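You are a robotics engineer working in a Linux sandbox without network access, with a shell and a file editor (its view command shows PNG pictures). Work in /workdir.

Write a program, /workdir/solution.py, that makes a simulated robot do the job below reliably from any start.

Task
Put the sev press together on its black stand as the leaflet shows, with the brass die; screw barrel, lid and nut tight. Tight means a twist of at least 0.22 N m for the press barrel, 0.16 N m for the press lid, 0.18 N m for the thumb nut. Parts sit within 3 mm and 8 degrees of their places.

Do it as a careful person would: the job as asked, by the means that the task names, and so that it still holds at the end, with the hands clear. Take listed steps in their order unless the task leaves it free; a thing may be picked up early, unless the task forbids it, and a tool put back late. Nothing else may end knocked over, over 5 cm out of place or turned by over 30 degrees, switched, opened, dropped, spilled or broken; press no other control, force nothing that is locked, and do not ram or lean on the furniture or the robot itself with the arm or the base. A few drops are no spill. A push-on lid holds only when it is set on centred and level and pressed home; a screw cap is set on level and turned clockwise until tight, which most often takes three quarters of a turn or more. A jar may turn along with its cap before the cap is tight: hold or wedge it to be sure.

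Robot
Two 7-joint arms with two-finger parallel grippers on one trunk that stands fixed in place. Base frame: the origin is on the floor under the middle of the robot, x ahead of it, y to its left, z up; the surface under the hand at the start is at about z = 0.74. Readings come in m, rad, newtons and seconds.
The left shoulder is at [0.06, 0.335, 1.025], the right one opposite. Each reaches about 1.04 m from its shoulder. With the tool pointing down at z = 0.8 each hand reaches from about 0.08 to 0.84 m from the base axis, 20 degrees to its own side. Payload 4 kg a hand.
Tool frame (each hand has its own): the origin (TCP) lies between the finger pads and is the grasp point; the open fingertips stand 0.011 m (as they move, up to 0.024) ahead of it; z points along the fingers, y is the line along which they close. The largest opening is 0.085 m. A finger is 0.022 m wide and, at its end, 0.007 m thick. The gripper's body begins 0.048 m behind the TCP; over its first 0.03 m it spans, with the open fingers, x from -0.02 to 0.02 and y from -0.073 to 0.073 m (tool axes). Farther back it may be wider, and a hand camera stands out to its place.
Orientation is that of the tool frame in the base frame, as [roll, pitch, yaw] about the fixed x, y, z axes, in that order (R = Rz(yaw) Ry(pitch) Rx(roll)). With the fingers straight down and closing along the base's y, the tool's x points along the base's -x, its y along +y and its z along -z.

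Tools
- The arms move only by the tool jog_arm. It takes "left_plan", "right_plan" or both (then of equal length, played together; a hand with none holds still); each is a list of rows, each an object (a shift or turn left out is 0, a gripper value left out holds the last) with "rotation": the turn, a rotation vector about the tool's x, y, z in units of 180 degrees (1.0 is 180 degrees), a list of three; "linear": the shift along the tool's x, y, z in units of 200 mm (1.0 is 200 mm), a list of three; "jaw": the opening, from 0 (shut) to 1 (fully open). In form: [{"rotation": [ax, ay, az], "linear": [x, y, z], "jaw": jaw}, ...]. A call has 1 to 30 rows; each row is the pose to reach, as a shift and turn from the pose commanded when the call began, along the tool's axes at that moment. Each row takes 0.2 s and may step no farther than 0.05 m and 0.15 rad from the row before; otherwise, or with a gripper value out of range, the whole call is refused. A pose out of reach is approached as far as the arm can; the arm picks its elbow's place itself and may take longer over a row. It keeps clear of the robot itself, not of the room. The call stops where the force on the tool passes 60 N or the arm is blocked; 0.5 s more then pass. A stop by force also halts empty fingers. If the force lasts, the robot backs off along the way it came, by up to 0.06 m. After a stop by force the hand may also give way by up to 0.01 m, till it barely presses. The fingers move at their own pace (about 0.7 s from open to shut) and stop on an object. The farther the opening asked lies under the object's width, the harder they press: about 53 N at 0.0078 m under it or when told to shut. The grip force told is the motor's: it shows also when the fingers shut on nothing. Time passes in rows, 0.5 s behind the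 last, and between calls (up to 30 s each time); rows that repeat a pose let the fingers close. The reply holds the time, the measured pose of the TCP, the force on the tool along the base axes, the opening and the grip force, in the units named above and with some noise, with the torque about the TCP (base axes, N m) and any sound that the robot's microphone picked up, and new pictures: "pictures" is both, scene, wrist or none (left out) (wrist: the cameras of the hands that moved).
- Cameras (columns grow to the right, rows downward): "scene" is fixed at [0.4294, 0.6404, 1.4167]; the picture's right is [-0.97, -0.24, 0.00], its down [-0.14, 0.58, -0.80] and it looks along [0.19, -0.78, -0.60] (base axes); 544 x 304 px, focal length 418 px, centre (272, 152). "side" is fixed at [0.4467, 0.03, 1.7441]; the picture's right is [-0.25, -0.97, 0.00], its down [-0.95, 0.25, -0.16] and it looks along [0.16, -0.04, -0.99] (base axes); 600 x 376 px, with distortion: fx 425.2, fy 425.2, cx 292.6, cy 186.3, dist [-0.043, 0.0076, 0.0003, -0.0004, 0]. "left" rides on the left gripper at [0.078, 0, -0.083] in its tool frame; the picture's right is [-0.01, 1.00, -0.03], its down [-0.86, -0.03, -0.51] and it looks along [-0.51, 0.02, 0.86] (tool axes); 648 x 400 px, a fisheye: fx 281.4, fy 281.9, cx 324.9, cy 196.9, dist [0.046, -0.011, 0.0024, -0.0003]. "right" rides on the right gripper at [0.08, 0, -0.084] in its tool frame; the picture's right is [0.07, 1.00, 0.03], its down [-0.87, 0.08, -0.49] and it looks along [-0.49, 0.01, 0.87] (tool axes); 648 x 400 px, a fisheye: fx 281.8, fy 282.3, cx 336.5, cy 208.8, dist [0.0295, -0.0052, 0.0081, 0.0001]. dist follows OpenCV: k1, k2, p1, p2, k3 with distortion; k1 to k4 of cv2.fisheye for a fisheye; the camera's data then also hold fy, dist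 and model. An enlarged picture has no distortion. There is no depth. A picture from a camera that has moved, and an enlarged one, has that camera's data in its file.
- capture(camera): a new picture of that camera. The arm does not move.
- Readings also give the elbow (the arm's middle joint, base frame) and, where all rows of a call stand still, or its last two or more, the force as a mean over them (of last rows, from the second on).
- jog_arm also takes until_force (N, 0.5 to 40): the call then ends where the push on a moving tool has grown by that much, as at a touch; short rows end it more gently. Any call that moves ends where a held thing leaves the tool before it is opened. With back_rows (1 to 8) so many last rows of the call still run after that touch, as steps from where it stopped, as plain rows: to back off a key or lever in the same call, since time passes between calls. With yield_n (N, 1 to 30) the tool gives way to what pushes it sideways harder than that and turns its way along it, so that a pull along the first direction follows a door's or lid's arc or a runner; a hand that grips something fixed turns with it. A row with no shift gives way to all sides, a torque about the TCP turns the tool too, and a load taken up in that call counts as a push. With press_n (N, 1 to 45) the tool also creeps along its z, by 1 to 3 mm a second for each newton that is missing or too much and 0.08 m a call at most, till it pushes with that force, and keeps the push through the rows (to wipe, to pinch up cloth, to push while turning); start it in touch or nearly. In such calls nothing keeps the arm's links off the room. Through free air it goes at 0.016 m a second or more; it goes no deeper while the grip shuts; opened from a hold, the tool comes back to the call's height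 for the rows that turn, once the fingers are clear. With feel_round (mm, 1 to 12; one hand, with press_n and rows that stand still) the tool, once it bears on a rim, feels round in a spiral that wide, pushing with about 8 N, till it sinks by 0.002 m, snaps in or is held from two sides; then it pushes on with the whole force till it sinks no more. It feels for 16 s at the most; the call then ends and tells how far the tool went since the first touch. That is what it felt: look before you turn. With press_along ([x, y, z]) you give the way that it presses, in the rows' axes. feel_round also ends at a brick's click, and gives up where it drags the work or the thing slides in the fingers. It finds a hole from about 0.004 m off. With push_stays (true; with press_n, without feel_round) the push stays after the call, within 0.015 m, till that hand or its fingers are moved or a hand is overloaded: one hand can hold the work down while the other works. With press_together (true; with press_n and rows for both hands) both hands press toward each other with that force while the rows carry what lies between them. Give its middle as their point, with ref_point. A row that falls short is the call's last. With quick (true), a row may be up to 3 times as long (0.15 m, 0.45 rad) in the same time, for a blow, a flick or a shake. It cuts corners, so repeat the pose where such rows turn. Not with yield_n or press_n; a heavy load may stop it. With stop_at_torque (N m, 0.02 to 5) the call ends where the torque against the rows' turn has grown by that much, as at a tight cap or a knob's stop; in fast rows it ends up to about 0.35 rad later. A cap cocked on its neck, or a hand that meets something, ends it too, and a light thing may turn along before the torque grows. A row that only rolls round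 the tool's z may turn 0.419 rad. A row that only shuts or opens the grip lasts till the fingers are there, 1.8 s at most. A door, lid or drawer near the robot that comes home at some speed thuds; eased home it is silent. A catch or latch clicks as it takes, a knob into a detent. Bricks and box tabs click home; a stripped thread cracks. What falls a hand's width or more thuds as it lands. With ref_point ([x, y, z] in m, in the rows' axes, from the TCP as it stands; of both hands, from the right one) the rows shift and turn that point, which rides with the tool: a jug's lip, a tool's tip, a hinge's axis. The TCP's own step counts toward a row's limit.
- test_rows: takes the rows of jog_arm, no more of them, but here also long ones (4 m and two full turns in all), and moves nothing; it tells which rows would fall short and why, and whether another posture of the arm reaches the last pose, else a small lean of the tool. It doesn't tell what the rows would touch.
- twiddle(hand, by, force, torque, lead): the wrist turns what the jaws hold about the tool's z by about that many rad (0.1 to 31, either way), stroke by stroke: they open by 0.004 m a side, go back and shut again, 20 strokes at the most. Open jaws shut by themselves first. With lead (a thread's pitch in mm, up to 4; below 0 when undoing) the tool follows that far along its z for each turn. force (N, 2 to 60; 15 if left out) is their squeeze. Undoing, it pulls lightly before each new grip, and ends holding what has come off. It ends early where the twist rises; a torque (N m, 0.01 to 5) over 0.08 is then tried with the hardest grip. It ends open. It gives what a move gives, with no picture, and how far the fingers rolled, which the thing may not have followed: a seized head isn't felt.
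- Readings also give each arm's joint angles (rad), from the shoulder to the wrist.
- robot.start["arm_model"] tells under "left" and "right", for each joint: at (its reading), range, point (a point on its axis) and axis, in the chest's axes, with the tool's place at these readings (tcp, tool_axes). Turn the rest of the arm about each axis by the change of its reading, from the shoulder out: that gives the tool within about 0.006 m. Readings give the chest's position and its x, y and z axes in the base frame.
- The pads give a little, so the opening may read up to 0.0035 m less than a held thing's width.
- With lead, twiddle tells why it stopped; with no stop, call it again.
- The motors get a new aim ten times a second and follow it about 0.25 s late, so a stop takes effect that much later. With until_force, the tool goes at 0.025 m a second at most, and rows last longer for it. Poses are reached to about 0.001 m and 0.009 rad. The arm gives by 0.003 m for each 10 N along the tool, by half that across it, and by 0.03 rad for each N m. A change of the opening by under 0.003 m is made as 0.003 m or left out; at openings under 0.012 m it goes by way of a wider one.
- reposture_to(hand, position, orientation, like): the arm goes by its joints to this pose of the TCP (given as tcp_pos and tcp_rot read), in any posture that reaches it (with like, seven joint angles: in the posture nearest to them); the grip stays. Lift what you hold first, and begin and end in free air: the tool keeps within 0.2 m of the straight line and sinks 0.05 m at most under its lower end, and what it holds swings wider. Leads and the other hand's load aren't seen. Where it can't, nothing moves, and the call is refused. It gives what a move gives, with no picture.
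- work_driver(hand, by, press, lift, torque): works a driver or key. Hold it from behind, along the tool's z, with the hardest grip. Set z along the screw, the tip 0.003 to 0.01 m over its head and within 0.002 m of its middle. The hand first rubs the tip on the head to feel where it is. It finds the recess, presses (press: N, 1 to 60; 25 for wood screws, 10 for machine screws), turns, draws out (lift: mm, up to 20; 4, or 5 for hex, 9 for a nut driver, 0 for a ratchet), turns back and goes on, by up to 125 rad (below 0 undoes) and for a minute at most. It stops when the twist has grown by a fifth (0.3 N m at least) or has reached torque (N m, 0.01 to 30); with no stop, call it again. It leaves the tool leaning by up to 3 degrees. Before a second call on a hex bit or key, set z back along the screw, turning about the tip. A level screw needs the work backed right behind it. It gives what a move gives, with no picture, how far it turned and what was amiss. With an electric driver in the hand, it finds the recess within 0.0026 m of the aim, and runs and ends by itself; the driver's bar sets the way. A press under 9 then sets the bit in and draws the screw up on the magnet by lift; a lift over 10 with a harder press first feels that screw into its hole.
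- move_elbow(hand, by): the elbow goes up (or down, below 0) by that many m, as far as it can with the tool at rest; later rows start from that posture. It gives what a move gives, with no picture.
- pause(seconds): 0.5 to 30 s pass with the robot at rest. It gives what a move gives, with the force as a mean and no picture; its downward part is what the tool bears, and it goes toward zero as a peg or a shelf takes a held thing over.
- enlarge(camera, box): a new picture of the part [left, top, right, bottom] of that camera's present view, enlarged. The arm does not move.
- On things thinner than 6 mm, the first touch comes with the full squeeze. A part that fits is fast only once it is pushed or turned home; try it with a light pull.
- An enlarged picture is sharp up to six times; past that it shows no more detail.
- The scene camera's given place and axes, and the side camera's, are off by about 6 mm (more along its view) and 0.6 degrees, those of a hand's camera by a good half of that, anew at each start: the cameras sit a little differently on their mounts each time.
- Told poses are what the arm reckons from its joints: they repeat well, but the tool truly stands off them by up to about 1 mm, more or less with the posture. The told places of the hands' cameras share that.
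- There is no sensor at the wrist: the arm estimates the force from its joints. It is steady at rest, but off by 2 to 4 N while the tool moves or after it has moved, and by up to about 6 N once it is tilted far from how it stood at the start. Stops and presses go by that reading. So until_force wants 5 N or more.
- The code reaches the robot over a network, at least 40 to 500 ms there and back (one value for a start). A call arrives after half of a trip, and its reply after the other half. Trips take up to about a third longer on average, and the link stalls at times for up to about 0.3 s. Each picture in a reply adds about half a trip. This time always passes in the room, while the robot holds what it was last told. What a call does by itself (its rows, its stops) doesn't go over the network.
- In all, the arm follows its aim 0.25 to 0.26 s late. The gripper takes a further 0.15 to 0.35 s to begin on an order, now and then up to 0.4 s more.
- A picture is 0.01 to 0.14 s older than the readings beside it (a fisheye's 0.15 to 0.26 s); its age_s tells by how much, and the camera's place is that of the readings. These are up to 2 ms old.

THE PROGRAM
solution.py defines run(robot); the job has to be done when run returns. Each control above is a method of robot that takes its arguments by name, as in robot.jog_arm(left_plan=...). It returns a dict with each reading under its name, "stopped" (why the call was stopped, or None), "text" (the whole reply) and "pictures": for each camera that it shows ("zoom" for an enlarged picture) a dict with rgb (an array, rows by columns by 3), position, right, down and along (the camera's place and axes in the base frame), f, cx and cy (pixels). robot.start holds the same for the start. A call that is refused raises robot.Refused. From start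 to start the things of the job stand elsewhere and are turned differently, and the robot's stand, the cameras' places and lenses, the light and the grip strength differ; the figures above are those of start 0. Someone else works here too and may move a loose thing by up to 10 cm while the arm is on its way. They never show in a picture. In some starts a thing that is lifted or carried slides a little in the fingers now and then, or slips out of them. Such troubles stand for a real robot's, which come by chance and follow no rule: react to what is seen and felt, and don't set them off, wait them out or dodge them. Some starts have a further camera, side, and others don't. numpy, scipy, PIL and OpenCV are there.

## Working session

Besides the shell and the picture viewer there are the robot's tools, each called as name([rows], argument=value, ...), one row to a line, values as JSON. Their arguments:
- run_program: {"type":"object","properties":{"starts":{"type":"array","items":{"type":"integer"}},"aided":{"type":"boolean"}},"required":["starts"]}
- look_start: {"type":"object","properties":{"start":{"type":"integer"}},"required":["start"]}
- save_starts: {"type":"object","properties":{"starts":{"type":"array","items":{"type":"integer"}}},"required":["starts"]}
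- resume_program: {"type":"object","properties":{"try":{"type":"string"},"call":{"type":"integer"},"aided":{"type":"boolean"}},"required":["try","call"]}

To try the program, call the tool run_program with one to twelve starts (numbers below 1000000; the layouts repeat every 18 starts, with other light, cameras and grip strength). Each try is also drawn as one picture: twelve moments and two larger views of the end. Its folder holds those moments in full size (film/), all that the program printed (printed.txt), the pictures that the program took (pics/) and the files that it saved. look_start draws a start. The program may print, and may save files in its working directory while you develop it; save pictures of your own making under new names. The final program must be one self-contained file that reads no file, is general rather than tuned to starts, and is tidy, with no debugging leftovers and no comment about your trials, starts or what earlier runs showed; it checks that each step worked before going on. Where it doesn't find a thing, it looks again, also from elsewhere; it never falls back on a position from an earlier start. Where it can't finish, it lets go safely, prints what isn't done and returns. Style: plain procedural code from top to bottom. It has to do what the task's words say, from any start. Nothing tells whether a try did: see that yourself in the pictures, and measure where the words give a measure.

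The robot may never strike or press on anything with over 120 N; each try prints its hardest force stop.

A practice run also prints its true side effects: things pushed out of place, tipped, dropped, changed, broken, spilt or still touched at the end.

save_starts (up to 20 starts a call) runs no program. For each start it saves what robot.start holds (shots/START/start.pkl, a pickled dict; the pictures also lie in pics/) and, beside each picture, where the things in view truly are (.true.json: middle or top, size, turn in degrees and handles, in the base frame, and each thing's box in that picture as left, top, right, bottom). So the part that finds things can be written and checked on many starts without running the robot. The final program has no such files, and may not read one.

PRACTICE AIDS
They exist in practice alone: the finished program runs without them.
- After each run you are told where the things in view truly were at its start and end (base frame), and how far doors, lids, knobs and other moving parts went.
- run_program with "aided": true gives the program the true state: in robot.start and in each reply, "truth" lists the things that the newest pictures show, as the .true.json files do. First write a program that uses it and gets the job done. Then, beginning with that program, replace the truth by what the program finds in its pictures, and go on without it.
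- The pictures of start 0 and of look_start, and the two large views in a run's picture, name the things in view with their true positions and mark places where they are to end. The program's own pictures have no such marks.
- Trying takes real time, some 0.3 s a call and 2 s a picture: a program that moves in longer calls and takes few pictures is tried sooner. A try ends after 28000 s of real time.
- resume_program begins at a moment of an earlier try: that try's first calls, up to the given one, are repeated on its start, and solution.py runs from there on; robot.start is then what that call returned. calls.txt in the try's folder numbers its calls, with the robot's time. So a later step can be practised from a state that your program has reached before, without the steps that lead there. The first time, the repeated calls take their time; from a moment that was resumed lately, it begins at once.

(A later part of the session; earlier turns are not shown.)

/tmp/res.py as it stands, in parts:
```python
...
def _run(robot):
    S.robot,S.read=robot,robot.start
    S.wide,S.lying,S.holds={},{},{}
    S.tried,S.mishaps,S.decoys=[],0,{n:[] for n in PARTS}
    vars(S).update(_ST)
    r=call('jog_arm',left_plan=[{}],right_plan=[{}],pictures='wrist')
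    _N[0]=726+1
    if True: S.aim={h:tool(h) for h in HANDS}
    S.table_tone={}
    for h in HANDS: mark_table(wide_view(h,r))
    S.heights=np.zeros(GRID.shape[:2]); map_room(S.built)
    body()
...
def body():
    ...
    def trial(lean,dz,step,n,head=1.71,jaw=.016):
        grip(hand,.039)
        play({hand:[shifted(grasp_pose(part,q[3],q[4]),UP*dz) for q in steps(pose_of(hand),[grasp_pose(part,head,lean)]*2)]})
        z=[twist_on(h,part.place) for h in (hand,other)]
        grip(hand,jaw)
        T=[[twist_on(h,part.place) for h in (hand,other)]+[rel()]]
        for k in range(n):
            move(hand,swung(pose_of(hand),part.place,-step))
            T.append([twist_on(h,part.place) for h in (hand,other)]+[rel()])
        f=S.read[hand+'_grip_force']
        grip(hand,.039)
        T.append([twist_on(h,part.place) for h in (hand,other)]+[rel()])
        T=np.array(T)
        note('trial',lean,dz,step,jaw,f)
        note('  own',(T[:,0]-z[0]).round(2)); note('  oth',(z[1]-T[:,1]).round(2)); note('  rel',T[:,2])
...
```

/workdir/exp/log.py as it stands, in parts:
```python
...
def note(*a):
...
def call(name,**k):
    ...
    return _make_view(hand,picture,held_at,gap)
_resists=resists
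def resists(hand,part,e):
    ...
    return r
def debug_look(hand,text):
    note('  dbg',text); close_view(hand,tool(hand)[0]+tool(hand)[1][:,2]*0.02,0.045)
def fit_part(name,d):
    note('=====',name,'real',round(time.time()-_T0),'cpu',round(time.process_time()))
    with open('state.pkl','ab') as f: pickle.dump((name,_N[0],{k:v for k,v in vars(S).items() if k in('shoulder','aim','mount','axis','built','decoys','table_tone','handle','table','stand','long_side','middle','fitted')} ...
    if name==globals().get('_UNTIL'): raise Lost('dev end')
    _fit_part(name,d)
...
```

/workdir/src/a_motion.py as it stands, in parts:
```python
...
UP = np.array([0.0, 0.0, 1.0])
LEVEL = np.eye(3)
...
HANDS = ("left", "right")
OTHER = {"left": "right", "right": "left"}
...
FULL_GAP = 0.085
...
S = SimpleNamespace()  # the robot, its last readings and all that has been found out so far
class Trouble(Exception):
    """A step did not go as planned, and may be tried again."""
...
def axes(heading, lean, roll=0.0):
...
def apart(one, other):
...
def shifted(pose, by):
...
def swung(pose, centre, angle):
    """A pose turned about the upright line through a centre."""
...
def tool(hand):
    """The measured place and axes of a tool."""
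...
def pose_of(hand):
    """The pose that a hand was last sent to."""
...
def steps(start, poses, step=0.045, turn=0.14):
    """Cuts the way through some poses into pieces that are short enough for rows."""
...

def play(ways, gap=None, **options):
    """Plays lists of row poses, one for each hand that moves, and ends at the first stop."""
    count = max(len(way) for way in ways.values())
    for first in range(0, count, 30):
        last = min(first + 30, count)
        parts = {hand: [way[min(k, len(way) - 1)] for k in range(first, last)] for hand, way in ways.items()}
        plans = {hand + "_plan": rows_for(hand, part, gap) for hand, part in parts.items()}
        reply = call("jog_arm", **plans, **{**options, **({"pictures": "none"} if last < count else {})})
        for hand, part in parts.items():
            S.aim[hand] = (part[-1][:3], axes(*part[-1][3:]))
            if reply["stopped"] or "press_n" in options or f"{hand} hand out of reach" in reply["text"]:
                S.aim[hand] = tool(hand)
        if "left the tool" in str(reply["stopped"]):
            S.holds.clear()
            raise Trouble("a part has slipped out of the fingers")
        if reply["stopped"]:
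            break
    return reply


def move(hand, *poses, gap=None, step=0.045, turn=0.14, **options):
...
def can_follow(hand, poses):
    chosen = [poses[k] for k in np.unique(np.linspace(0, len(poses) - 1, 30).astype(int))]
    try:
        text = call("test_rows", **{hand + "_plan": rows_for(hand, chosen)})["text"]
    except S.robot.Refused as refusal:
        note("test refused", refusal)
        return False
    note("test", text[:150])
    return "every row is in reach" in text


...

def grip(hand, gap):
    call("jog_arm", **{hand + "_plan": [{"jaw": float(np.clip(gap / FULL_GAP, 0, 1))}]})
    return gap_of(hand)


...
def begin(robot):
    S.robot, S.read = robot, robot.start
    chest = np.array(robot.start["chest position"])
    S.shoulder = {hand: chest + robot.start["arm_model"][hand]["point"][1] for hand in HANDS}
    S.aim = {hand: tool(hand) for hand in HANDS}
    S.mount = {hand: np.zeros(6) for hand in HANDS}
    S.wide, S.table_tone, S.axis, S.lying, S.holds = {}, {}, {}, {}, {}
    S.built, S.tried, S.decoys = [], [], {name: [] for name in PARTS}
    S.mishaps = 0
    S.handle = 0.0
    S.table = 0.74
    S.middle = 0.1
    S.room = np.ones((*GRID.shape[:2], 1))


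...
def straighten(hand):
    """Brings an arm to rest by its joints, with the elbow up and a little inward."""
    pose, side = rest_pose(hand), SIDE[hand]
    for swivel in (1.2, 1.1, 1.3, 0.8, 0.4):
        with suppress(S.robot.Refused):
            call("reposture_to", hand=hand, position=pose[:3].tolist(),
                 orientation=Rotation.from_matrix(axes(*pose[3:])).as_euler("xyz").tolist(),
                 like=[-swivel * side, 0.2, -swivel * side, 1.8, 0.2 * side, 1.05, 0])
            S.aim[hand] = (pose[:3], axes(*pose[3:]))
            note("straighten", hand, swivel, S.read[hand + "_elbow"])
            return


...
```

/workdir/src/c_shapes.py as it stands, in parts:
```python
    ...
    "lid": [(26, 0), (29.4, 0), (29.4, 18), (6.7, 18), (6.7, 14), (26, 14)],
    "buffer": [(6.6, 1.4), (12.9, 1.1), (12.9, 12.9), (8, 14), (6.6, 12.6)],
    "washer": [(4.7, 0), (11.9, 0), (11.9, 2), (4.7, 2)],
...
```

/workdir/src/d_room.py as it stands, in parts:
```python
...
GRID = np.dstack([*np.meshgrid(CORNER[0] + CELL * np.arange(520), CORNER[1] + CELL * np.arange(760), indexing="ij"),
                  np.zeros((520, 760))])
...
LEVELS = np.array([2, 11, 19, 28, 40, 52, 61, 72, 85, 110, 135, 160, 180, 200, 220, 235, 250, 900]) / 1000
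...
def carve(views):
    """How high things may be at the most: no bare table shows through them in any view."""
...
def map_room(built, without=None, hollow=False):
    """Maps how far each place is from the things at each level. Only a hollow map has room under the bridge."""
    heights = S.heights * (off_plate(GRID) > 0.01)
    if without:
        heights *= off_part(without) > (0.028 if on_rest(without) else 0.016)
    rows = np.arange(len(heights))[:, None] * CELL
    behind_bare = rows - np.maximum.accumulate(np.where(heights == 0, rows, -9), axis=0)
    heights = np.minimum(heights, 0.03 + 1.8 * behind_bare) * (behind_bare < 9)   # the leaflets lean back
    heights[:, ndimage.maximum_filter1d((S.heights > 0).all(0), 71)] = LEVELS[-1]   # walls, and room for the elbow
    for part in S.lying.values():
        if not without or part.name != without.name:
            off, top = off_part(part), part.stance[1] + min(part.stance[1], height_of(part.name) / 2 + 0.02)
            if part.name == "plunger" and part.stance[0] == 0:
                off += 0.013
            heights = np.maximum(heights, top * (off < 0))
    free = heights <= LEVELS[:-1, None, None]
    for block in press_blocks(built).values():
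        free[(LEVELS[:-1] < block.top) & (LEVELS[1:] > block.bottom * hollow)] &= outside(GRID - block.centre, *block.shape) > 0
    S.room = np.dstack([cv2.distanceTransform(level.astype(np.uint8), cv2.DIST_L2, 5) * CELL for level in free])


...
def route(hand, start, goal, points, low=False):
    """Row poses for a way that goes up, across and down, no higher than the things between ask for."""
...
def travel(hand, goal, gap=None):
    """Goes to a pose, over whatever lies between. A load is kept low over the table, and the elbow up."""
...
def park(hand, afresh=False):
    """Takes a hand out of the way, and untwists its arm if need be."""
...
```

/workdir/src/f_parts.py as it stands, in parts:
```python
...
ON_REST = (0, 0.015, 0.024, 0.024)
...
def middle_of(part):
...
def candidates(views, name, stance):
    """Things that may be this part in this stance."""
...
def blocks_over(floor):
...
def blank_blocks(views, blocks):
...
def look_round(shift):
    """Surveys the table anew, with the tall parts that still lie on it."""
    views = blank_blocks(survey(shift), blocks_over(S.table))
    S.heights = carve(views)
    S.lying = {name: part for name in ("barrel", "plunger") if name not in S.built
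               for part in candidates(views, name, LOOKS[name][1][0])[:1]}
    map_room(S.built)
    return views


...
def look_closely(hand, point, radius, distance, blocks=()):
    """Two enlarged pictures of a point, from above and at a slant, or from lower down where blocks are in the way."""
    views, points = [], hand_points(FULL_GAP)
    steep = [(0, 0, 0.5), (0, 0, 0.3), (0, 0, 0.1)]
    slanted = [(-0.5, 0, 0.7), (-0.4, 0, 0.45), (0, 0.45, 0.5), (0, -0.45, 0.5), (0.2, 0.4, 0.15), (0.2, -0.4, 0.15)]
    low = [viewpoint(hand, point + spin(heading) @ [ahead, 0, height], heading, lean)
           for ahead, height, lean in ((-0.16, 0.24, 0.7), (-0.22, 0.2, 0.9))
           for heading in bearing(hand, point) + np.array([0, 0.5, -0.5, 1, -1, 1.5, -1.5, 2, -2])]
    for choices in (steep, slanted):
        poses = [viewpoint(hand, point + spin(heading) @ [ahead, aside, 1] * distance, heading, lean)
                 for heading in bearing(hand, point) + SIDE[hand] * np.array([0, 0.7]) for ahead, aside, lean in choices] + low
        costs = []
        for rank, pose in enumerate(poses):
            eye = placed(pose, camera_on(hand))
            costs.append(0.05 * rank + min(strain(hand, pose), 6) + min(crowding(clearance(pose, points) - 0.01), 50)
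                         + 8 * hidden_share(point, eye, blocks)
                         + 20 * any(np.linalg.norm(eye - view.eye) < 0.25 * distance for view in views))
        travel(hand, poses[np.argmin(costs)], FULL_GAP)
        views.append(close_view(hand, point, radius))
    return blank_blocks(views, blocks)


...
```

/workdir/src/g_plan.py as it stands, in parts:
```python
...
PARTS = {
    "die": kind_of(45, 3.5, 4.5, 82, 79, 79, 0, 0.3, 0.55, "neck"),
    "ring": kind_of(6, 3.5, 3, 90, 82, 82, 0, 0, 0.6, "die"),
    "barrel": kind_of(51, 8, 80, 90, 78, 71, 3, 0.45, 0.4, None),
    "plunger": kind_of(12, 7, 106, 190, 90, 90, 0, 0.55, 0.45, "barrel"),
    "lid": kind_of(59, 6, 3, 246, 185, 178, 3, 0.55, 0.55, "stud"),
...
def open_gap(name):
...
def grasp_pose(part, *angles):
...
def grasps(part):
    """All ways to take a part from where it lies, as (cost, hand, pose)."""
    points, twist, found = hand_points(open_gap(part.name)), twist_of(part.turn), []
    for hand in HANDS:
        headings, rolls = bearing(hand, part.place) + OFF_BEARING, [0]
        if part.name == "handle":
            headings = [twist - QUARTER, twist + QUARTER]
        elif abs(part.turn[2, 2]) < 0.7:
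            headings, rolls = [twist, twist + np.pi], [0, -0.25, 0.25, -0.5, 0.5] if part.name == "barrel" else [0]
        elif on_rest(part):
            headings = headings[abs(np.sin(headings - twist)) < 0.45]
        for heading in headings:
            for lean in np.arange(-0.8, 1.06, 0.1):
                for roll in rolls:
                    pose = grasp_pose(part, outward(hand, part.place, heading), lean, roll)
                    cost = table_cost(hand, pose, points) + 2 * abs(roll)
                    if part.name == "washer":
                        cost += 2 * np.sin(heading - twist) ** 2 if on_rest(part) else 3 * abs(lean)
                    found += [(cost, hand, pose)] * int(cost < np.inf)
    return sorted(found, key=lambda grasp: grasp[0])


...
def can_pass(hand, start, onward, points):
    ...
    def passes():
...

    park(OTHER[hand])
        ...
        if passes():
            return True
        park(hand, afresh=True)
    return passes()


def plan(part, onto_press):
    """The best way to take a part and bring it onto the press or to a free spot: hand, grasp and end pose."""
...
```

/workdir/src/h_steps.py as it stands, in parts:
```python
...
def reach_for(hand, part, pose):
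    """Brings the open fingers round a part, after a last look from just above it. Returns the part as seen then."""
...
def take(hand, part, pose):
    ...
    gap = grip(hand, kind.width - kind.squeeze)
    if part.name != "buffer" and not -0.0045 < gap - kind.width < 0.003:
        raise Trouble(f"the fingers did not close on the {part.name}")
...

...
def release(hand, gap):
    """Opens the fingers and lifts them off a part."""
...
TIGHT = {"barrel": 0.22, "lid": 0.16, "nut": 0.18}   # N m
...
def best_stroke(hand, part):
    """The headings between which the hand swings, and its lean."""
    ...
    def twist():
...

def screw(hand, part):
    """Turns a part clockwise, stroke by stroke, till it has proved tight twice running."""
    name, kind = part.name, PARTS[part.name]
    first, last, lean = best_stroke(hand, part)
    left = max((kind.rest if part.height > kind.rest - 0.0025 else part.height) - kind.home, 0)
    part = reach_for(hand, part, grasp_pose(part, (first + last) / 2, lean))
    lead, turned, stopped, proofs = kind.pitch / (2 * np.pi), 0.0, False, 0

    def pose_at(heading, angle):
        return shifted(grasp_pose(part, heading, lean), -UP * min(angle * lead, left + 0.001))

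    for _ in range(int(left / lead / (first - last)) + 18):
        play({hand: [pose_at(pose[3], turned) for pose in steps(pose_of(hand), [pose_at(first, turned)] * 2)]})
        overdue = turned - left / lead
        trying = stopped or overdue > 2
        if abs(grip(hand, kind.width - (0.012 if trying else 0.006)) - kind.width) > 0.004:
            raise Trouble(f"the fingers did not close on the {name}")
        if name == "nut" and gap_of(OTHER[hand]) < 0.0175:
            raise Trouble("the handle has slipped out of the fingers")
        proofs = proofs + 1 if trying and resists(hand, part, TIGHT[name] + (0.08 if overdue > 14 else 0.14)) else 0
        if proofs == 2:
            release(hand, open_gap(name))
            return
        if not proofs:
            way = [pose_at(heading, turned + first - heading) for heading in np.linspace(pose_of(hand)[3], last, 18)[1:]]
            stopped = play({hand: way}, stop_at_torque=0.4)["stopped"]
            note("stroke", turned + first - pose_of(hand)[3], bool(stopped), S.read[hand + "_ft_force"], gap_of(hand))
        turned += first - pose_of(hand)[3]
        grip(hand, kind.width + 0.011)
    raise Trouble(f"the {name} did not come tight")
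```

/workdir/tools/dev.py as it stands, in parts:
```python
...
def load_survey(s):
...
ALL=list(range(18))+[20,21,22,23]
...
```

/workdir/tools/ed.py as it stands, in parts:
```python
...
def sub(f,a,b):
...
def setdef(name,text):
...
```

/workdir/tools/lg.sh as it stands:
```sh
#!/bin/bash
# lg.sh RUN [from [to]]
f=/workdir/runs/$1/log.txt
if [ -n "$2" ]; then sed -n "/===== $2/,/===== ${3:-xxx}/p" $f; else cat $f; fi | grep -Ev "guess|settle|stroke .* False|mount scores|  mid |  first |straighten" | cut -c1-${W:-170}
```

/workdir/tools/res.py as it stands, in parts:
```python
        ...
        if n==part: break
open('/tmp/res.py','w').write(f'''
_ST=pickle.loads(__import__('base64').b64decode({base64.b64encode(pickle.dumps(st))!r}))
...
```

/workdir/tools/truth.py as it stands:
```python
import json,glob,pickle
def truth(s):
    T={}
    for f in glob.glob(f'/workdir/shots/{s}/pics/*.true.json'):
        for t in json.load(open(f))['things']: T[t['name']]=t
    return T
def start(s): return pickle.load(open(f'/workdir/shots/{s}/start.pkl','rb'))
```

View /workdir/runs/034_start3/film.png

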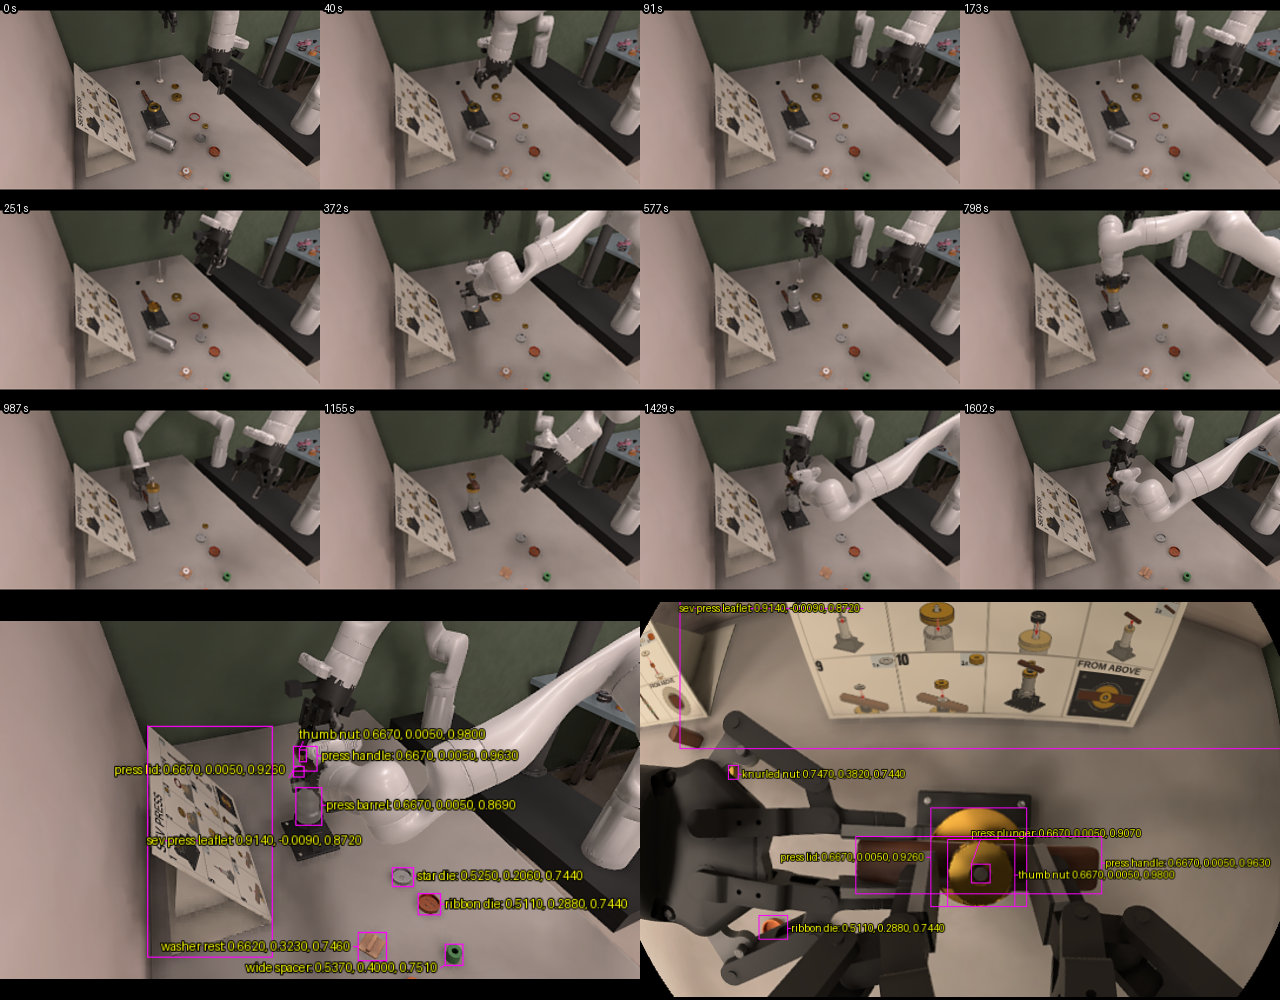

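```bash
cd /workdir && cut -d' ' -f1,4- runs/034_start3/log.txt | cut -c1-160; W=140 tools/lg.sh 032_start3 buffer handle
```

```text
c727    true nut [0.667, 0.005, 0.98] 0 140
c727 pose [0.6618 0.0099 1.002 -0.968 0.653 0.0013] [0.6618 0.0099 1.003 -0.968 0.65 0] 331 0.0396
c747 trial 0.65 0 0.1 0.016 23.5
c747   own [-0.02 0.27 0.28 0.26 0.23 0.12 0.37 0.33 0.39 0.2 0.09 0.51 0.27 0.31 0.06 0.15 0.15 0.05]
c747   oth [0.03 0.05 0.04 -0.05 -0.09 -0.13 -0.12 -0.08 -0.04 0.04 0.01 0.11 0.02 0.15 0.14 0.13 0.1 -0.09]
c747   rel [332 326 320 315 310 304 299 294 289 282 278 273 269 263 258 258 258 258]
c767 trial 0.65 0 0.1 0.016 23.5
c767   own [0.03 0.31 0.23 0.47 0.44 0.42 0.33 0.27 0.01 0.19 0.44 0.21 0.23 0.26 -0.17 0.22 0.3 -0.05]
c767   oth [0.02 0.09 -0.17 -0.06 0.05 0.04 -0.15 -0.31 -0.37 -0.27 -0.11 -0.13 -0.13 -0.15 -0.29 -0.05 -0.07 -0.38]
c767   rel [258 258 258 258 256 252 252 253 253 253 252 252 252 252 252 251 252 251]
c787 trial 0.65 0 0.1 0.016 24.2
c787   own [0.08 0.11 0.05 0.17 0.18 0.24 0.25 0.25 0.17 0.04 0.28 0.26 0.12 -0.04 0.09 0.18 0.15 -0.09]
c787   oth [0.11 0.28 0.12 0.02 0.22 0.49 0.54 0.39 0.27 0.17 0.3 0.39 0.33 0.25 0.17 0.34 0.4 0.09]
c787   rel [251 252 251 251 251 251 251 250 251 251 250 251 250 250 250 251 249 249]
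c807 trial 0.65 0 0.1 0.016 23.8
c807   own [-0.02 0.26 -0.04 -0.1 -0.23 0.22 0.25 0.39 0.1 0.1 0.28 0.27 0.12 0.15 -0.16 -0.02 0.14 0.01]
c807   oth [-0.05 0.14 0.08 0.1 -0.01 0.3 0.38 0.26 0.25 -0.03 0.04 0.21 -0.03 -0.1 -0.13 -0.14 0.17 -0.17]
c807   rel [249 249 249 249 249 249 249 249 249 248 249 249 249 249 249 249 248 249]
c817 trial 0.65 0 0.018 0.016 24.1
c817   own [0.16 0.27 0.28 0.22 0.12 -0.04 -0.18 -0.02]
c817   oth [0.09 0.16 0.16 0.18 0.1 0.07 0.05 -0.11]
c817   rel [248 248 248 248 248 248 248 248]
c827 trial 0.65 0 0.05 0 23.9
c827   own [-0.18 0.07 0.03 0.07 0.05 0.15 0.28 -0.15]
c827   oth [-0.12 0.15 0.14 0.24 0.36 0.49 0.55 0.24]
c827   rel [248 248 248 248 248 249 249 248]
c837 trial 0.65 -0.002 0.05 0 23.9
c837   own [-0.04 0.11 0.13 0.08 0.21 0.12 0.17 -0.12]
c837   oth [-0.03 0.16 0.01 0.02 0.2 0.29 0.28 -0.17]
c837   rel [248 248 248 248 248 248 248 247]
c847 trial 0.5 0 0.05 0 23.8
c847   own [-0 0.1 0.06 0.02 0.3 0.32 0.38 -0.02]
c847   oth [-0.1 -0 -0.04 -0.06 0.09 0.16 0.2 -0.06]
c847   rel [248 247 248 248 247 248 248 247]
c857 trial 0.35 0 0.05 0 23.8
c857   own [0.06 0.13 0.08 -0.02 0.29 0.48 0.63 0.3]
c857   oth [-0.02 0.12 0.18 0.1 0.36 0.46 0.47 0.18]
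c857   rel [247 247 247 247 247 248 248 248]
c867 trial 0.35 -0.002 0.05 0 23.2
c867   own [-0.07 0.02 0.14 0.06 0.21 0.28 0.39 -0.09]
c867   oth [0.08 0.26 0.23 0.17 0.38 0.46 0.46 0.1]
c867   rel [247 247 247 247 248 248 248 248]
c877 trial 0.35 -0.002 0.14 0 23.7
c877   own [0.17 0.24 0.49 0.25 0.29 0.21 0.23 -0.09]
c877   oth [0.01 -0.04 0.19 0.09 0.03 -0.04 0.15 -0.33]
c877   rel [247 247 248 248 248 248 247 247]
c887 trial 0.5 -0.002 0.14 0 23.6
c887   own [0.08 0.1 0.38 0.37 0.26 0.22 0.44 0.02]
c887   oth [0.09 0.1 0.28 0.19 0.11 0.1 0.37 0.06]
c887   rel [247 247 247 247 247 246 247 247]
c887 end real 2547 cpu 3
c408 v119 t821 ===== buffer real 1064 cpu 164
c417 v128 t850    true buffer [0.656, -0.326, 0.746] 0 -65
c419 v129 t853 inspect buffer [0.9031 0.2219] 0 [0.655 -0.326 0.7463] -0
c419 v129 t853 plan buffer True right 0.1976 [0.651 -0.3277 0.767 0.4134 0.4 0] [0.6626 0.0021 1.043 0.5056 0.3997 0] 0.0315
c423 v130 t857 last look buffer 0.7525 [0.5805 -0.1398 0.2112]
c431 v131 t866    >> ['stopped in row 5 (right hand): the held thing left the tool; the commanded pose is now the measured one']
c431 v131 t866 TROUBLE a part has slipped out of the fingers
c436 v131 t877 ===== buffer real 1108 cpu 169
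c438 v132 t881    true buffer [0.654, -0.304, 0.746] 0 -48
c440 v133 t883 on press buffer 0.2599 [0.54 -0.11 202.5] 0.0174 0
c450 v143 t907 inspect buffer [0.8866 0.3041] 0 [0.6538 -0.3039 0.7458] 0
c450 v143 t907 plan buffer True right 0.2202 [0.6498 -0.3058 0.7665 0.4504 0.4 0] [0.6626 0.0021 1.043 0.5056 0.3999 0] 0.0313
c454 v144 t912 last look buffer 0.7743 [0.1908 0.4318 0.1278]
c461 v145 t919    true buffer [0.655, -0.304, 0.746] 0 -48
c464 v146 t924    true buffer [0.642, -0.039, 1.023] 0 -45
c464 v146 t924 aim stud 0.8956 [0.1704 -0.0481 -0.0087]
c467 v148 t926    true buffer [0.666, 0.005, 1.023] 0 -45
c467 v148 t926 load buffer 0.631 0.6178 0.0244 2.2
c467 v148 t926   raw change [-1.33 -0.06 0.89] 0.0074
c467 v148 t926   change [-0.3669 -0.1158 -0.2659] 0.0074
c472 v148 t937 down buffer 0 0.1959 False [-0.8, 0.6, -0.4]
c476 v149 t941    true buffer [0.667, 0.004, 0.942] 0 -45
c478 v150 t943 on press buffer 0.798 [0.36 0.27 196.4] 0.0301 0.0001
c478 v150 t943 ===== handle real 1174 cpu 177
```

```bash
cd /workdir && cat > /tmp/e1.py <<'E'
exec(open('/workdir/tools/ed.py').read())
sub('a','''def play(ways, gap=None, **options):
    """Plays lists of row poses, one for each hand that moves, and ends at the first stop."""
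    count = max(len(way) for way in ways.values())
    for first in range(0, count, 30):
        last = min(first + 30, count)
''','''def arm_at(hand, joints):
    """For some joint angles: the tool's place and axes, and a point on each joint's axis and its direction."""
    model, shift, turn, points, lines = S.arms[hand], S.chest, LEVEL, [], []
    swings = Rotation.from_rotvec((joints - model["at"])[:, None] * model["axis"]).as_matrix()
    for point, line, swing in zip(model["point"], model["axis"], swings):
        points.append(shift + turn @ point)
        lines.append(turn @ line)
        shift, turn = points[-1] - turn @ swing @ point, turn @ swing
    return shift + turn @ model["tcp"], turn @ np.transpose(model["tool_axes"]), np.array(points), np.array(lines)


def off_walls(points):
    return np.minimum(points[..., 1] - S.walls[0], S.walls[1] - points[..., 1])


def safe_rows(hand, poses):
    """How many poses an arm can go through before its elbow nears a wall, its joints moving no more than they must."""
    joints = np.array(S.read[hand + "_joint angles"])
    least = min(off_walls(arm_at(hand, joints)[2][3]) - 0.002, 0.1)
    for count, pose in enumerate(poses):
        for share in (3, 2, 1, 1):
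            place, turn, points, lines = arm_at(hand, joints)
            miss = np.r_[pose[:3] - place, Rotation.from_matrix(axes(*pose[3:]) @ turn.T).as_rotvec()]
            effect = np.hstack([np.cross(lines, place - points), lines])
            joints += effect @ np.linalg.solve(effect.T @ effect + 1e-4 * np.eye(6), miss / share)
        if off_walls(points[3]) < least:
            return count
    return np.inf


def raise_elbow(hand):
    with suppress(S.robot.Refused):
        call("move_elbow", hand=hand, by=0.3)


def play(ways, gap=None, **options):
    """Plays lists of row poses, one for each hand that moves, and ends at the first stop."""
    count, last = max(len(way) for way in ways.values()), 0
    while last < count:
        first, last = last, min(last + 30, count)
        for hand, way in ways.items():
            if safe_rows(hand, way[first:first + 3]) < 3:
                note("   >> elbow guard", hand, np.array(S.read[hand + "_elbow"]), S.walls)
                raise_elbow(hand)
            last = min(last, first + safe_rows(hand, way[first:last]))
            if last == first:
                raise Trouble(f"the {hand} elbow would come too near a wall")
''')
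sub('a','''    return "every row is in reach" in text
''','''    return "every row is in reach" in text and safe_rows(hand, poses) >= len(poses)
''')
sub('a','''    chest = np.array(robot.start["chest position"])
    S.shoulder = {hand: chest + robot.start["arm_model"][hand]["point"][1] for hand in HANDS}
''','''    S.chest, S.arms = np.array(robot.start["chest position"]), robot.start["arm_model"]
    S.shoulder = {hand: S.chest + S.arms[hand]["point"][1] for hand in HANDS}
''')
sub('a','''    S.room = np.ones((*GRID.shape[:2], 1))
''','''    S.walls = GRID[0, [0, -1], 1]
    S.room = np.ones((*GRID.shape[:2], 1))
''')
sub('d','''    heights[:, ndimage.maximum_filter1d((S.heights > 0).all(0), 71)] = LEVELS[-1]   # walls, and room for the elbow
''','''    heights[off_walls(GRID) < 0.07] = LEVELS[-1]
''')
sub('d','''            with suppress(S.robot.Refused):
                call("move_elbow", hand=hand, by=0.3)
''','''            raise_elbow(hand)
''')
sub('f','''    S.heights = carve(views)
''','''    S.heights = carve(views)
    S.walls = GRID[0, (S.heights == 0).sum(0) > 20, 1][[0, -1]]
''')
sub('f','''        travel(hand, poses[np.argmin(costs)], FULL_GAP)
''','''        best = [poses[rank] for rank in np.argsort(costs)[:12] if costs[rank] < min(costs) + 10]
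        travel(hand, next((pose for pose in best if can_follow(hand, route(hand, pose_of(hand), pose, points))), best[0]), FULL_GAP)
''')
sub('i','''                park(hand, afresh=True)
                break
''','''                park(hand, afresh=True)
                break
        else:
            straighten(hand)
''')
sub('g','else 3 * abs(lean)','else 6 * abs(lean - 0.6)')
sub('c','"buffer": [(6.6, 1.4), (12.9, 1.1), (12.9, 12.9), (8, 14), (6.6, 12.6)]','"buffer": [(6.6, 0.5), (12.9, 0.4), (12.9, 13.6), (8, 14), (6.6, 13.5)]')
setdef('resists','')
setdef('twist_on','''
def twist_on(hand, part):
    """The torque with which a part turns back against a hand, but for the readings' drift."""
    own, other = ((S.read[which + "_torque"] + np.cross(tool(which)[0] - part.place, S.read[which + "_ft_force"]))[2]
                  for which in (hand, OTHER[hand]))
    return (own - other) / 2 if part.name == "nut" else own   # the other hand holds against the nut
''')
setdef('screw','''
def screw(hand, part):
    """Turns a part clockwise, till three of the last five strokes have ended on enough twist."""
    name, kind = part.name, PARTS[part.name]
    first, last, lean = best_stroke(hand, part)
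    left = max((kind.rest if part.height > kind.rest - 0.0025 else part.height) - kind.home, 0)
    part = reach_for(hand, part, grasp_pose(part, (first + last) / 2, lean))
    lead, turned, squeeze, twists = kind.pitch / (2 * np.pi), 0.0, 0.005, [0] * 5

    def pose_at(heading, angle):
        return shifted(grasp_pose(part, heading, lean), -UP * min(angle * lead, left + 0.001))

    while np.median(twists[-5:]) < TIGHT[name] + 0.05:
        if max(turned, 0.4 * len(twists)) > left / lead + 22:
            raise Trouble(f"the {name} did not come tight")
        play({hand: [pose_at(pose[3], turned) for pose in steps(pose_of(hand), [pose_at(first, turned)] * 2)]})
        if abs(grip(hand, kind.width - squeeze) - kind.width) > 0.004 or force_of(hand) < 3:
            raise Trouble(f"the fingers did not close on the {name}")
        if name == "nut" and force_of(OTHER[hand]) < 3:
            raise Trouble("the handle has slipped out of the fingers")
        squeeze = 0.012 if turned > left / lead + 5 else np.clip(squeeze * 35 / force_of(hand), 0.004, 0.012)
        way = [pose_at(heading, turned + first - heading) for heading in np.linspace(first, last, 18)[1:]]
        stopped = play({hand: way}, stop_at_torque=0.6)["stopped"]
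        if stopped:
            move(hand, swung(pose_of(hand), part.place, -0.03))
        turned += first - pose_of(hand)[3]
        loaded, force = twist_on(hand, part), force_of(hand)
        grip(hand, kind.width + 0.011)
        twists.append(loaded - twist_on(hand, part))
        note("stroke", turned, bool(stopped), twists[-1], force, squeeze)
    release(hand, open_gap(name))
''')
sub('a','''def grip(hand, gap):''','''def force_of(hand):
    return S.read[hand + "_grip_force"]


def grip(hand, gap):''')
sub('h','''    if part.name != "buffer" and not -0.0045 < gap - kind.width < 0.003:''','''    if part.name != "buffer" and not (-0.0045 < gap - kind.width < 0.003 and force_of(hand) > 3):''')
s=open('/workdir/exp/log.py').read()
i=s.index('_resists=resists'); j=s.index('def debug_look')
s=s[:i]+s[j:]
s=s.replace("'long_side','middle','fitted')","'long_side','middle','fitted','chest','arms','walls')")
open('/workdir/exp/log.py','w').write(s)
sub('/workdir/tools/res.py',"    vars(S).update(_ST)\n","    vars(S).update(_ST)\n")
sub('/workdir/tools/res.py',"open('/tmp/res.py'","if 'arms' not in st:\n    s0=pickle.load(open('/workdir/shots/2/start.pkl','rb')); import numpy as np\n    st.update(arms=s0['arm_model'],chest=np.array(s0['chest position']),walls=np.array([st['middle']-.6,.8]))\nopen('/tmp/res.py'")
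E
python /tmp/e1.py; grep -h "  first" runs/03[12]_*/log.txt | awk '{print $(NF-1), $NF}' | sort -n | awk '{printf "%s:%s ", $1*1000,$2}'; cat /tmp/t19.py; cat /tmp/t18.py; cat /tmp/t20.py | head -40
```

```text
-5920:0.1219 -3960:-0.0256 -2060:-0.0017 -1189:-0.0013 -1033:-0.0025 -845.2:-0.0002 -743.4:0.0078 -666.4:-0.0144 -603.9:0.0098 -573:-0.0041 -299.1:-0.007 -222.2:-0.0004 -144.5:0.0189 -112.3:-0.0055 -17.1:0.0014 5.6:26.3 5.6:56.8 5.6:72.6 6:22.8 6:72 6.1:59.8 11.9:44.8 12:20.5 12:39.4 12:39.6 12:50.8 12:58.6 12.1:74.9 19.9:0.6 22:18.8 22:40.7 22:44.1 22:72.2 22.1:47.2 22.1:50.7 22.3:3.2 23.4:22.8 23.5:1.7 23.9:24.1 23.9:33.5 24:18.1 24:26.7 24:27.5 24:5.9 24.4:2 24.4:5.8 24.4:6.9 24.5:4.7 24.8:3.4 25.2:10.4 25.5:13.5 25.6:0.1 27.3:31.9 27.3:32.8 27.5:35.8 27.5:36.1 27.6:43.3 27.9:36.5 27.9:36.6 27.9:37 27.9:57.8 28:18.9 28:39.8 28:43.3 44:17.7 44:18.4 44.3:21.9 44.4:16.1 44.4:17.1 44.7:18.8 50.4:54 50.4:57.6 50.8:23.3 50.8:57.9 50.8:60.5 50.8:73.1 51.2:72.4 58:18.9 58:36.5 58.3:45.6 58.3:57 58.4:43.4 58.8:40.9 58.8:45.3 58.8:46.1 58.8:47.9 82.4:0.0058 206:0.0032 275.1:0.0038 463.8:0.0002 539.1:0.0011 542.7:-0.0023 586.2:-0.0026 611.7:0 762.6:-0.0012 774.2:-0.0008 788.3:-0.0024 957.4:0.0005 975.6:0.003 1037:-0.0005 1200:-0.0023 1230:0.0116 1450:-0.0064 1520:0.003 1600:-0.0031 1630:0.0014 1750:-0.005 1960:0.0016 2040:-0.003 2640:-0.0035 exec(open('/workdir/tools/dev.py').read())
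import re,collections
R=collections.defaultdict(list)
for run in sys.argv[1:]:
    L=load_views(run); ST=load_state(run); vars(S).update(ST[0][2])
    for c in L[28:30]: mark_table(W(c))
    log=open(f'/workdir/runs/{run}/log.txt').read().split('\n'); seen=set()
    for k,l in enumerate(log):
        m=re.match(r'c\d+ v(\d+) t\d+ inspect (\w+) \[(.*?)\] (\S+) \[(.*?)\] (\S+)',l)
        if not m: continue
        i,name=int(m[1]),m[2]; mid=np.array(m[5].split(),float)
        key=name,*np.round(mid/.02)
        if key in seen: continue
        seen.add(key); vs=[W(L[i-1]),W(L[i])]; S.built=L[i]['built']; S.handle=[s for s in ST if s[1]<=L[i]['call']][-1][2]['handle'] if S.built else 0
        for v in vs: v.colour,v.bare=colour_against(v,S.table_tone[v.hand]),0
        t=L[i]['truth'].get(name) or L[i-1]['truth'].get(name); true=bool(t and np.linalg.norm(t['centre']-mid)<.015)
        st=min(LOOKS[name][1],key=lambda s:abs(s[0]-float(m[4]))+abs(s[1]+S.table-mid[2]))
        floor=min([S.table+x for x in (0,.008,.071,.196,.233)],key=lambda f:abs(f+st[1]-mid[2]))
        blank_blocks(vs,blocks_over(floor)); look_at_spot=lambda *a:vs
        turn=spin(float(m[6]))@tilted(st[0])
        p=inspect(SimpleNamespace(name=name,place=mid-turn[:,2]*height_of(name)/2,turn=turn,stance=st,floor=floor))
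        R[name,true].append('%.2f/%.2f%s'%(p.score,colour_share(vs,p),'' if p.stance in LOOKS[name][1] else 'L%.1f'%p.stance[0])+('' if true or p.score<.4 else '@%s:%d'%(run[9:],i)))
for k in sorted(R): print(*k,*sorted(R[k]))
exec(open('/workdir/tools/dev.py').read())
def show(c,C): return ' '.join('%s%.2f/%.2f/%.2f'%('*' if C is not None and apart(middle_of(p),C)<.01 else '',p.merit,p.score,p.rating) for p in c[:4])
for i,st,cs,tr in surveys('032_start2'):
    if st[0]!='washer': continue
    vs=use_survey(st,cs); C=tr.get('washer',{}).get('centre')
    print(i,C,*[show(candidates(vs,'washer',s),C) for s in LOOKS['washer'][1]],sep=' | ')
S.built=[]
for s in ALL[:18]:
    vs=load_survey(s); T=truth(s); S.stand=np.r_[S.stand[:2],S.table]; blank_blocks(vs,blocks_over(S.table))
    print(s,show(candidates(vs,'washer',ON_REST),T['steel washer']['centre']))
exec(open('/workdir/tools/dev.py').read())
import re,collections
name=sys.argv[1]; D=[]
for run in [r for r in __import__('os').listdir('runs') if r.startswith('032')]:
    L=load_views(run); ST=load_state(run); seen=set()
    for l in open(f'/workdir/runs/{run}/log.txt'):
        m=re.match(r'c\d+ v(\d+) t\d+ inspect '+name+r' \[(.*?)\] (\S+) \[(.*?)\] (\S+)',l)
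        m2=re.match(r'c\d+ v(\d+) t\d+ on press '+name+r' (\S+) \[(.*?)\]',l)
        if not(m or m2): continue
        i=int((m or m2)[1]); t=L[i]['truth'].get(name) or L[i-1]['truth'].get(name)
        if m: mid=np.array(m[4].split(),float); turn=spin(float(m[5]))@tilted(float(m[3])); kind='edge' if float(m[3]) else 'flat'
        else: mid=L[i]['axis'][L[i]['hand']]+np.array(m2[3].split(),float)/1e3+UP*height_of(name)/2; turn=LEVEL; kind='press'
        true=bool(t and np.linalg.norm(t['centre']-mid)<.008); key=kind,*np.round(mid/.01)
        if key not in seen and (true or m2 or name=='buffer'): D.append((kind+('' if true else '-FALSE'),[L[i-1],L[i]],mid,turn))
        seen.add(key)
src=open('/workdir/src/b_vision.py').read()
for sm,sec in eval(sys.argv[2]):
    exec(src.replace('else 1.2)','else %s)'%sm)); SECTIONS[name]=sec or SECTIONS[name]; R=collections.defaultdict(list)
    for kind,cs,mid,turn in D:
        f=locate([W(c) for c in cs],name,mid-turn[:,2]*height_of(name)/2,turn,.004,[.003,.003,.002,.01,.01,.05],seeds=2); R[kind].append(round(f.score*100))
    print(sm,sec,*[f'{k} {sorted(v)}' for k,v in sorted(R.items())],sep='\n   ')
```

```bash
cd /workdir && grep -B2 -A4 -E "  first.* (0.0223 3.2|0.0199 0.6|0.0235 1.7|0.0256 0.1)$" runs/03[12]_*/log.txt | grep -v settle | cut -c6-150
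cat >> tools/dev.py <<'E'
S.walls=np.array([-.6,.8])
_s0=pickle.load(open('/workdir/shots/2/start.pkl','rb')); S.arms,S.chest=_s0['arm_model'],np.array(_s0['chest position'])
E
cat > /tmp/t18.py <<'E'
exec(open('/workdir/tools/dev.py').read())
def show(c,C): return ' '.join('%s%.2f/%.2f'%('*' if C is not None and apart(middle_of(p),C)<.01 else '',p.merit,p.score) for p in c[:3])
S.built=[]
for s in ALL[:18]:
    vs=load_survey(s); T=truth(s); S.stand=np.r_[S.stand[:2],S.table]; blank_blocks(vs,blocks_over(S.table))
    w=GRID[0, (S.heights == 0).sum(0) > 20, 1][[0, -1]]
    print(s,w,(w-S.stand[1]).round(3),show(candidates(vs,'washer',ON_REST),T['steel washer']['centre']))
E
python /tmp/t18.py
```

```text
032_start1/log.txt-c453 v130 t849 last look buffer 0.6184 [0.38 1.96 0.11]
032_start1/log.txt:c460 v131 t857   first 0.4363 [0.0141 0.146 0.9354] -0.0049 0.0223 3.2
032_start1/log.txt-c463 v132 t862    true buffer [0.64, 0.1, 1.022] 0 121
032_start1/log.txt-c463 v132 t862 aim stud 0.6128 [0.1502 0.9338 -0.0108]
032_start1/log.txt-c466 v134 t864    true buffer [0.667, 0.06, 1.021] 0 121
032_start1/log.txt-c466 v134 t864 load buffer 0.6222 0.6145 0.0223 2.7

032_start2/log.txt-c562 v203 t1121    >> ['stopped in row 1 (right hand): the held thing left the tool; the commanded pose is now the measured on
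032_start2/log.txt-c563 v204 t1121    true buffer [0.535, -0.116, 0.744] 90 -170
032_start2/log.txt:c563 v204 t1121   first 0.7649 [-0.85 -0.11 2.65] -0.004 0.0256 0.1
032_start2/log.txt-c564 v204 t1121 test right hand would fall short: row 27, 28, 29, 30 (row 27: joint 7 at its end (1 is at the shoulder); short
032_start2/log.txt-c565 v204 t1121 test right hand would fall short: row 24, 25, 26, 27, 28, 29, 30 (row 24: joint 7 at its end (1 is at the shou
032_start2/log.txt-c566 v204 t1121 set down buffer [0.4678 -0.1186 0.7819 -1.145 0.873 0]
032_start2/log.txt-c574 v204 t1138 straighten right 1.2 [0.0718, -0.3138, 1.4451]

032_start2/log.txt-c994 v380 t1973    true washer [0.682, -0.07, 0.733] 0 50
032_start2/log.txt:c994 v380 t1973   first 0.8332 [0.6373 -0.3885 -0.08] -0.0021 0.0199 0.6
032_start2/log.txt-c997 v381 t1978 aim stud 0.8457 [0.2049 -0.4836 0.0002]
032_start2/log.txt-c1000 v383 t1979 load washer 0.0818 0.1825 0.0196 0
032_start2/log.txt-c1000 v383 t1979 TROUBLE the washer does not show in the fingers
032_start2/log.txt-c1001 v383 t1979 set down washer [0.48 -0.14 0.78 1.65 0.4 0]

032_start5/log.txt-c531 v179 t1180 last look buffer 0.7231 [0.5227 -0.7172 0.2568]
032_start5/log.txt:c538 v180 t1188   first 0.6257 [0.2563 0.079 -0.3301] -0.0011 0.0235 1.7
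032_start5/log.txt-c541 v181 t1193    true buffer [0.669, 0.035, 1.018] 0 -21
032_start5/log.txt-c541 v181 t1193 aim stud 0.6623 [0.579 0.2808 -0.0112]
032_start5/log.txt-c544 v183 t1196    true buffer [0.694, -0.008, 1.018] 0 -21
032_start5/log.txt-c544 v183 t1196 load buffer 0.6467 0.6424 0.0235 2.3
0 [-0.69  0.82] [-0.63  0.88] *0.78/0.78 0.54/0.54 0.45/0.51
1 [-0.53  0.82] [-0.59  0.76] *0.85/0.85 0.43/0.43 0.26/0.26
2 [-0.59  0.82] [-0.62  0.79] 0.60/0.60 *0.41/0.52 0.25/0.26
3 [-0.6   0.82] [-0.6   0.82] 0.61/0.61 *0.61/0.61 0.25/0.25
4 [-0.5   0.82] [-0.59  0.72] *0.73/0.73 0.58/0.58 0.31/0.31
5 [-0.6   0.82] [-0.59  0.83] *0.70/0.70 0.62/0.62 0.16/0.16
6 [-0.57  0.82] [-0.63  0.76] *0.55/0.55 0.54/0.54 0.22/0.25
7 [-0.59  0.82] [-0.59  0.82] *0.70/0.70 0.26/0.26 0.19/0.22
8 [-0.6   0.82] [-0.61  0.8 ] *0.92/0.92 0.64/0.64 0.31/0.31
9 [-0.55  0.82] [-0.61  0.76] *0.65/0.65 0.56/0.56 0.24/0.24
10 [-0.54  0.82] [-0.6   0.76] *0.66/0.68 0.28/0.28 0.27/0.27
11 [-0.53  0.82] [-0.63  0.72] *0.63/0.65 0.36/0.36 0.25/0.25
12 [-0.49  0.82] [-0.6   0.71] *0.74/0.74 0.63/0.63 0.25/0.25
13 [-0.54  0.82] [-0.62  0.74] *0.85/0.85 0.56/0.56 0.30/0.30
14 [-0.65  0.82] [-0.6   0.86] *0.90/0.90 0.68/0.68 0.22/0.22
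15 [-0.62  0.82] [-0.6   0.83] *0.80/0.80 0.58/0.58 0.31/0.31
16 [-0.54  0.82] [-0.59  0.76] *0.94/0.94 0.63/0.63 0.27/0.27
17 [-0.48  0.82] [-0.61  0.69] *0.90/0.90 0.60/0.60 0.28/0.28
```

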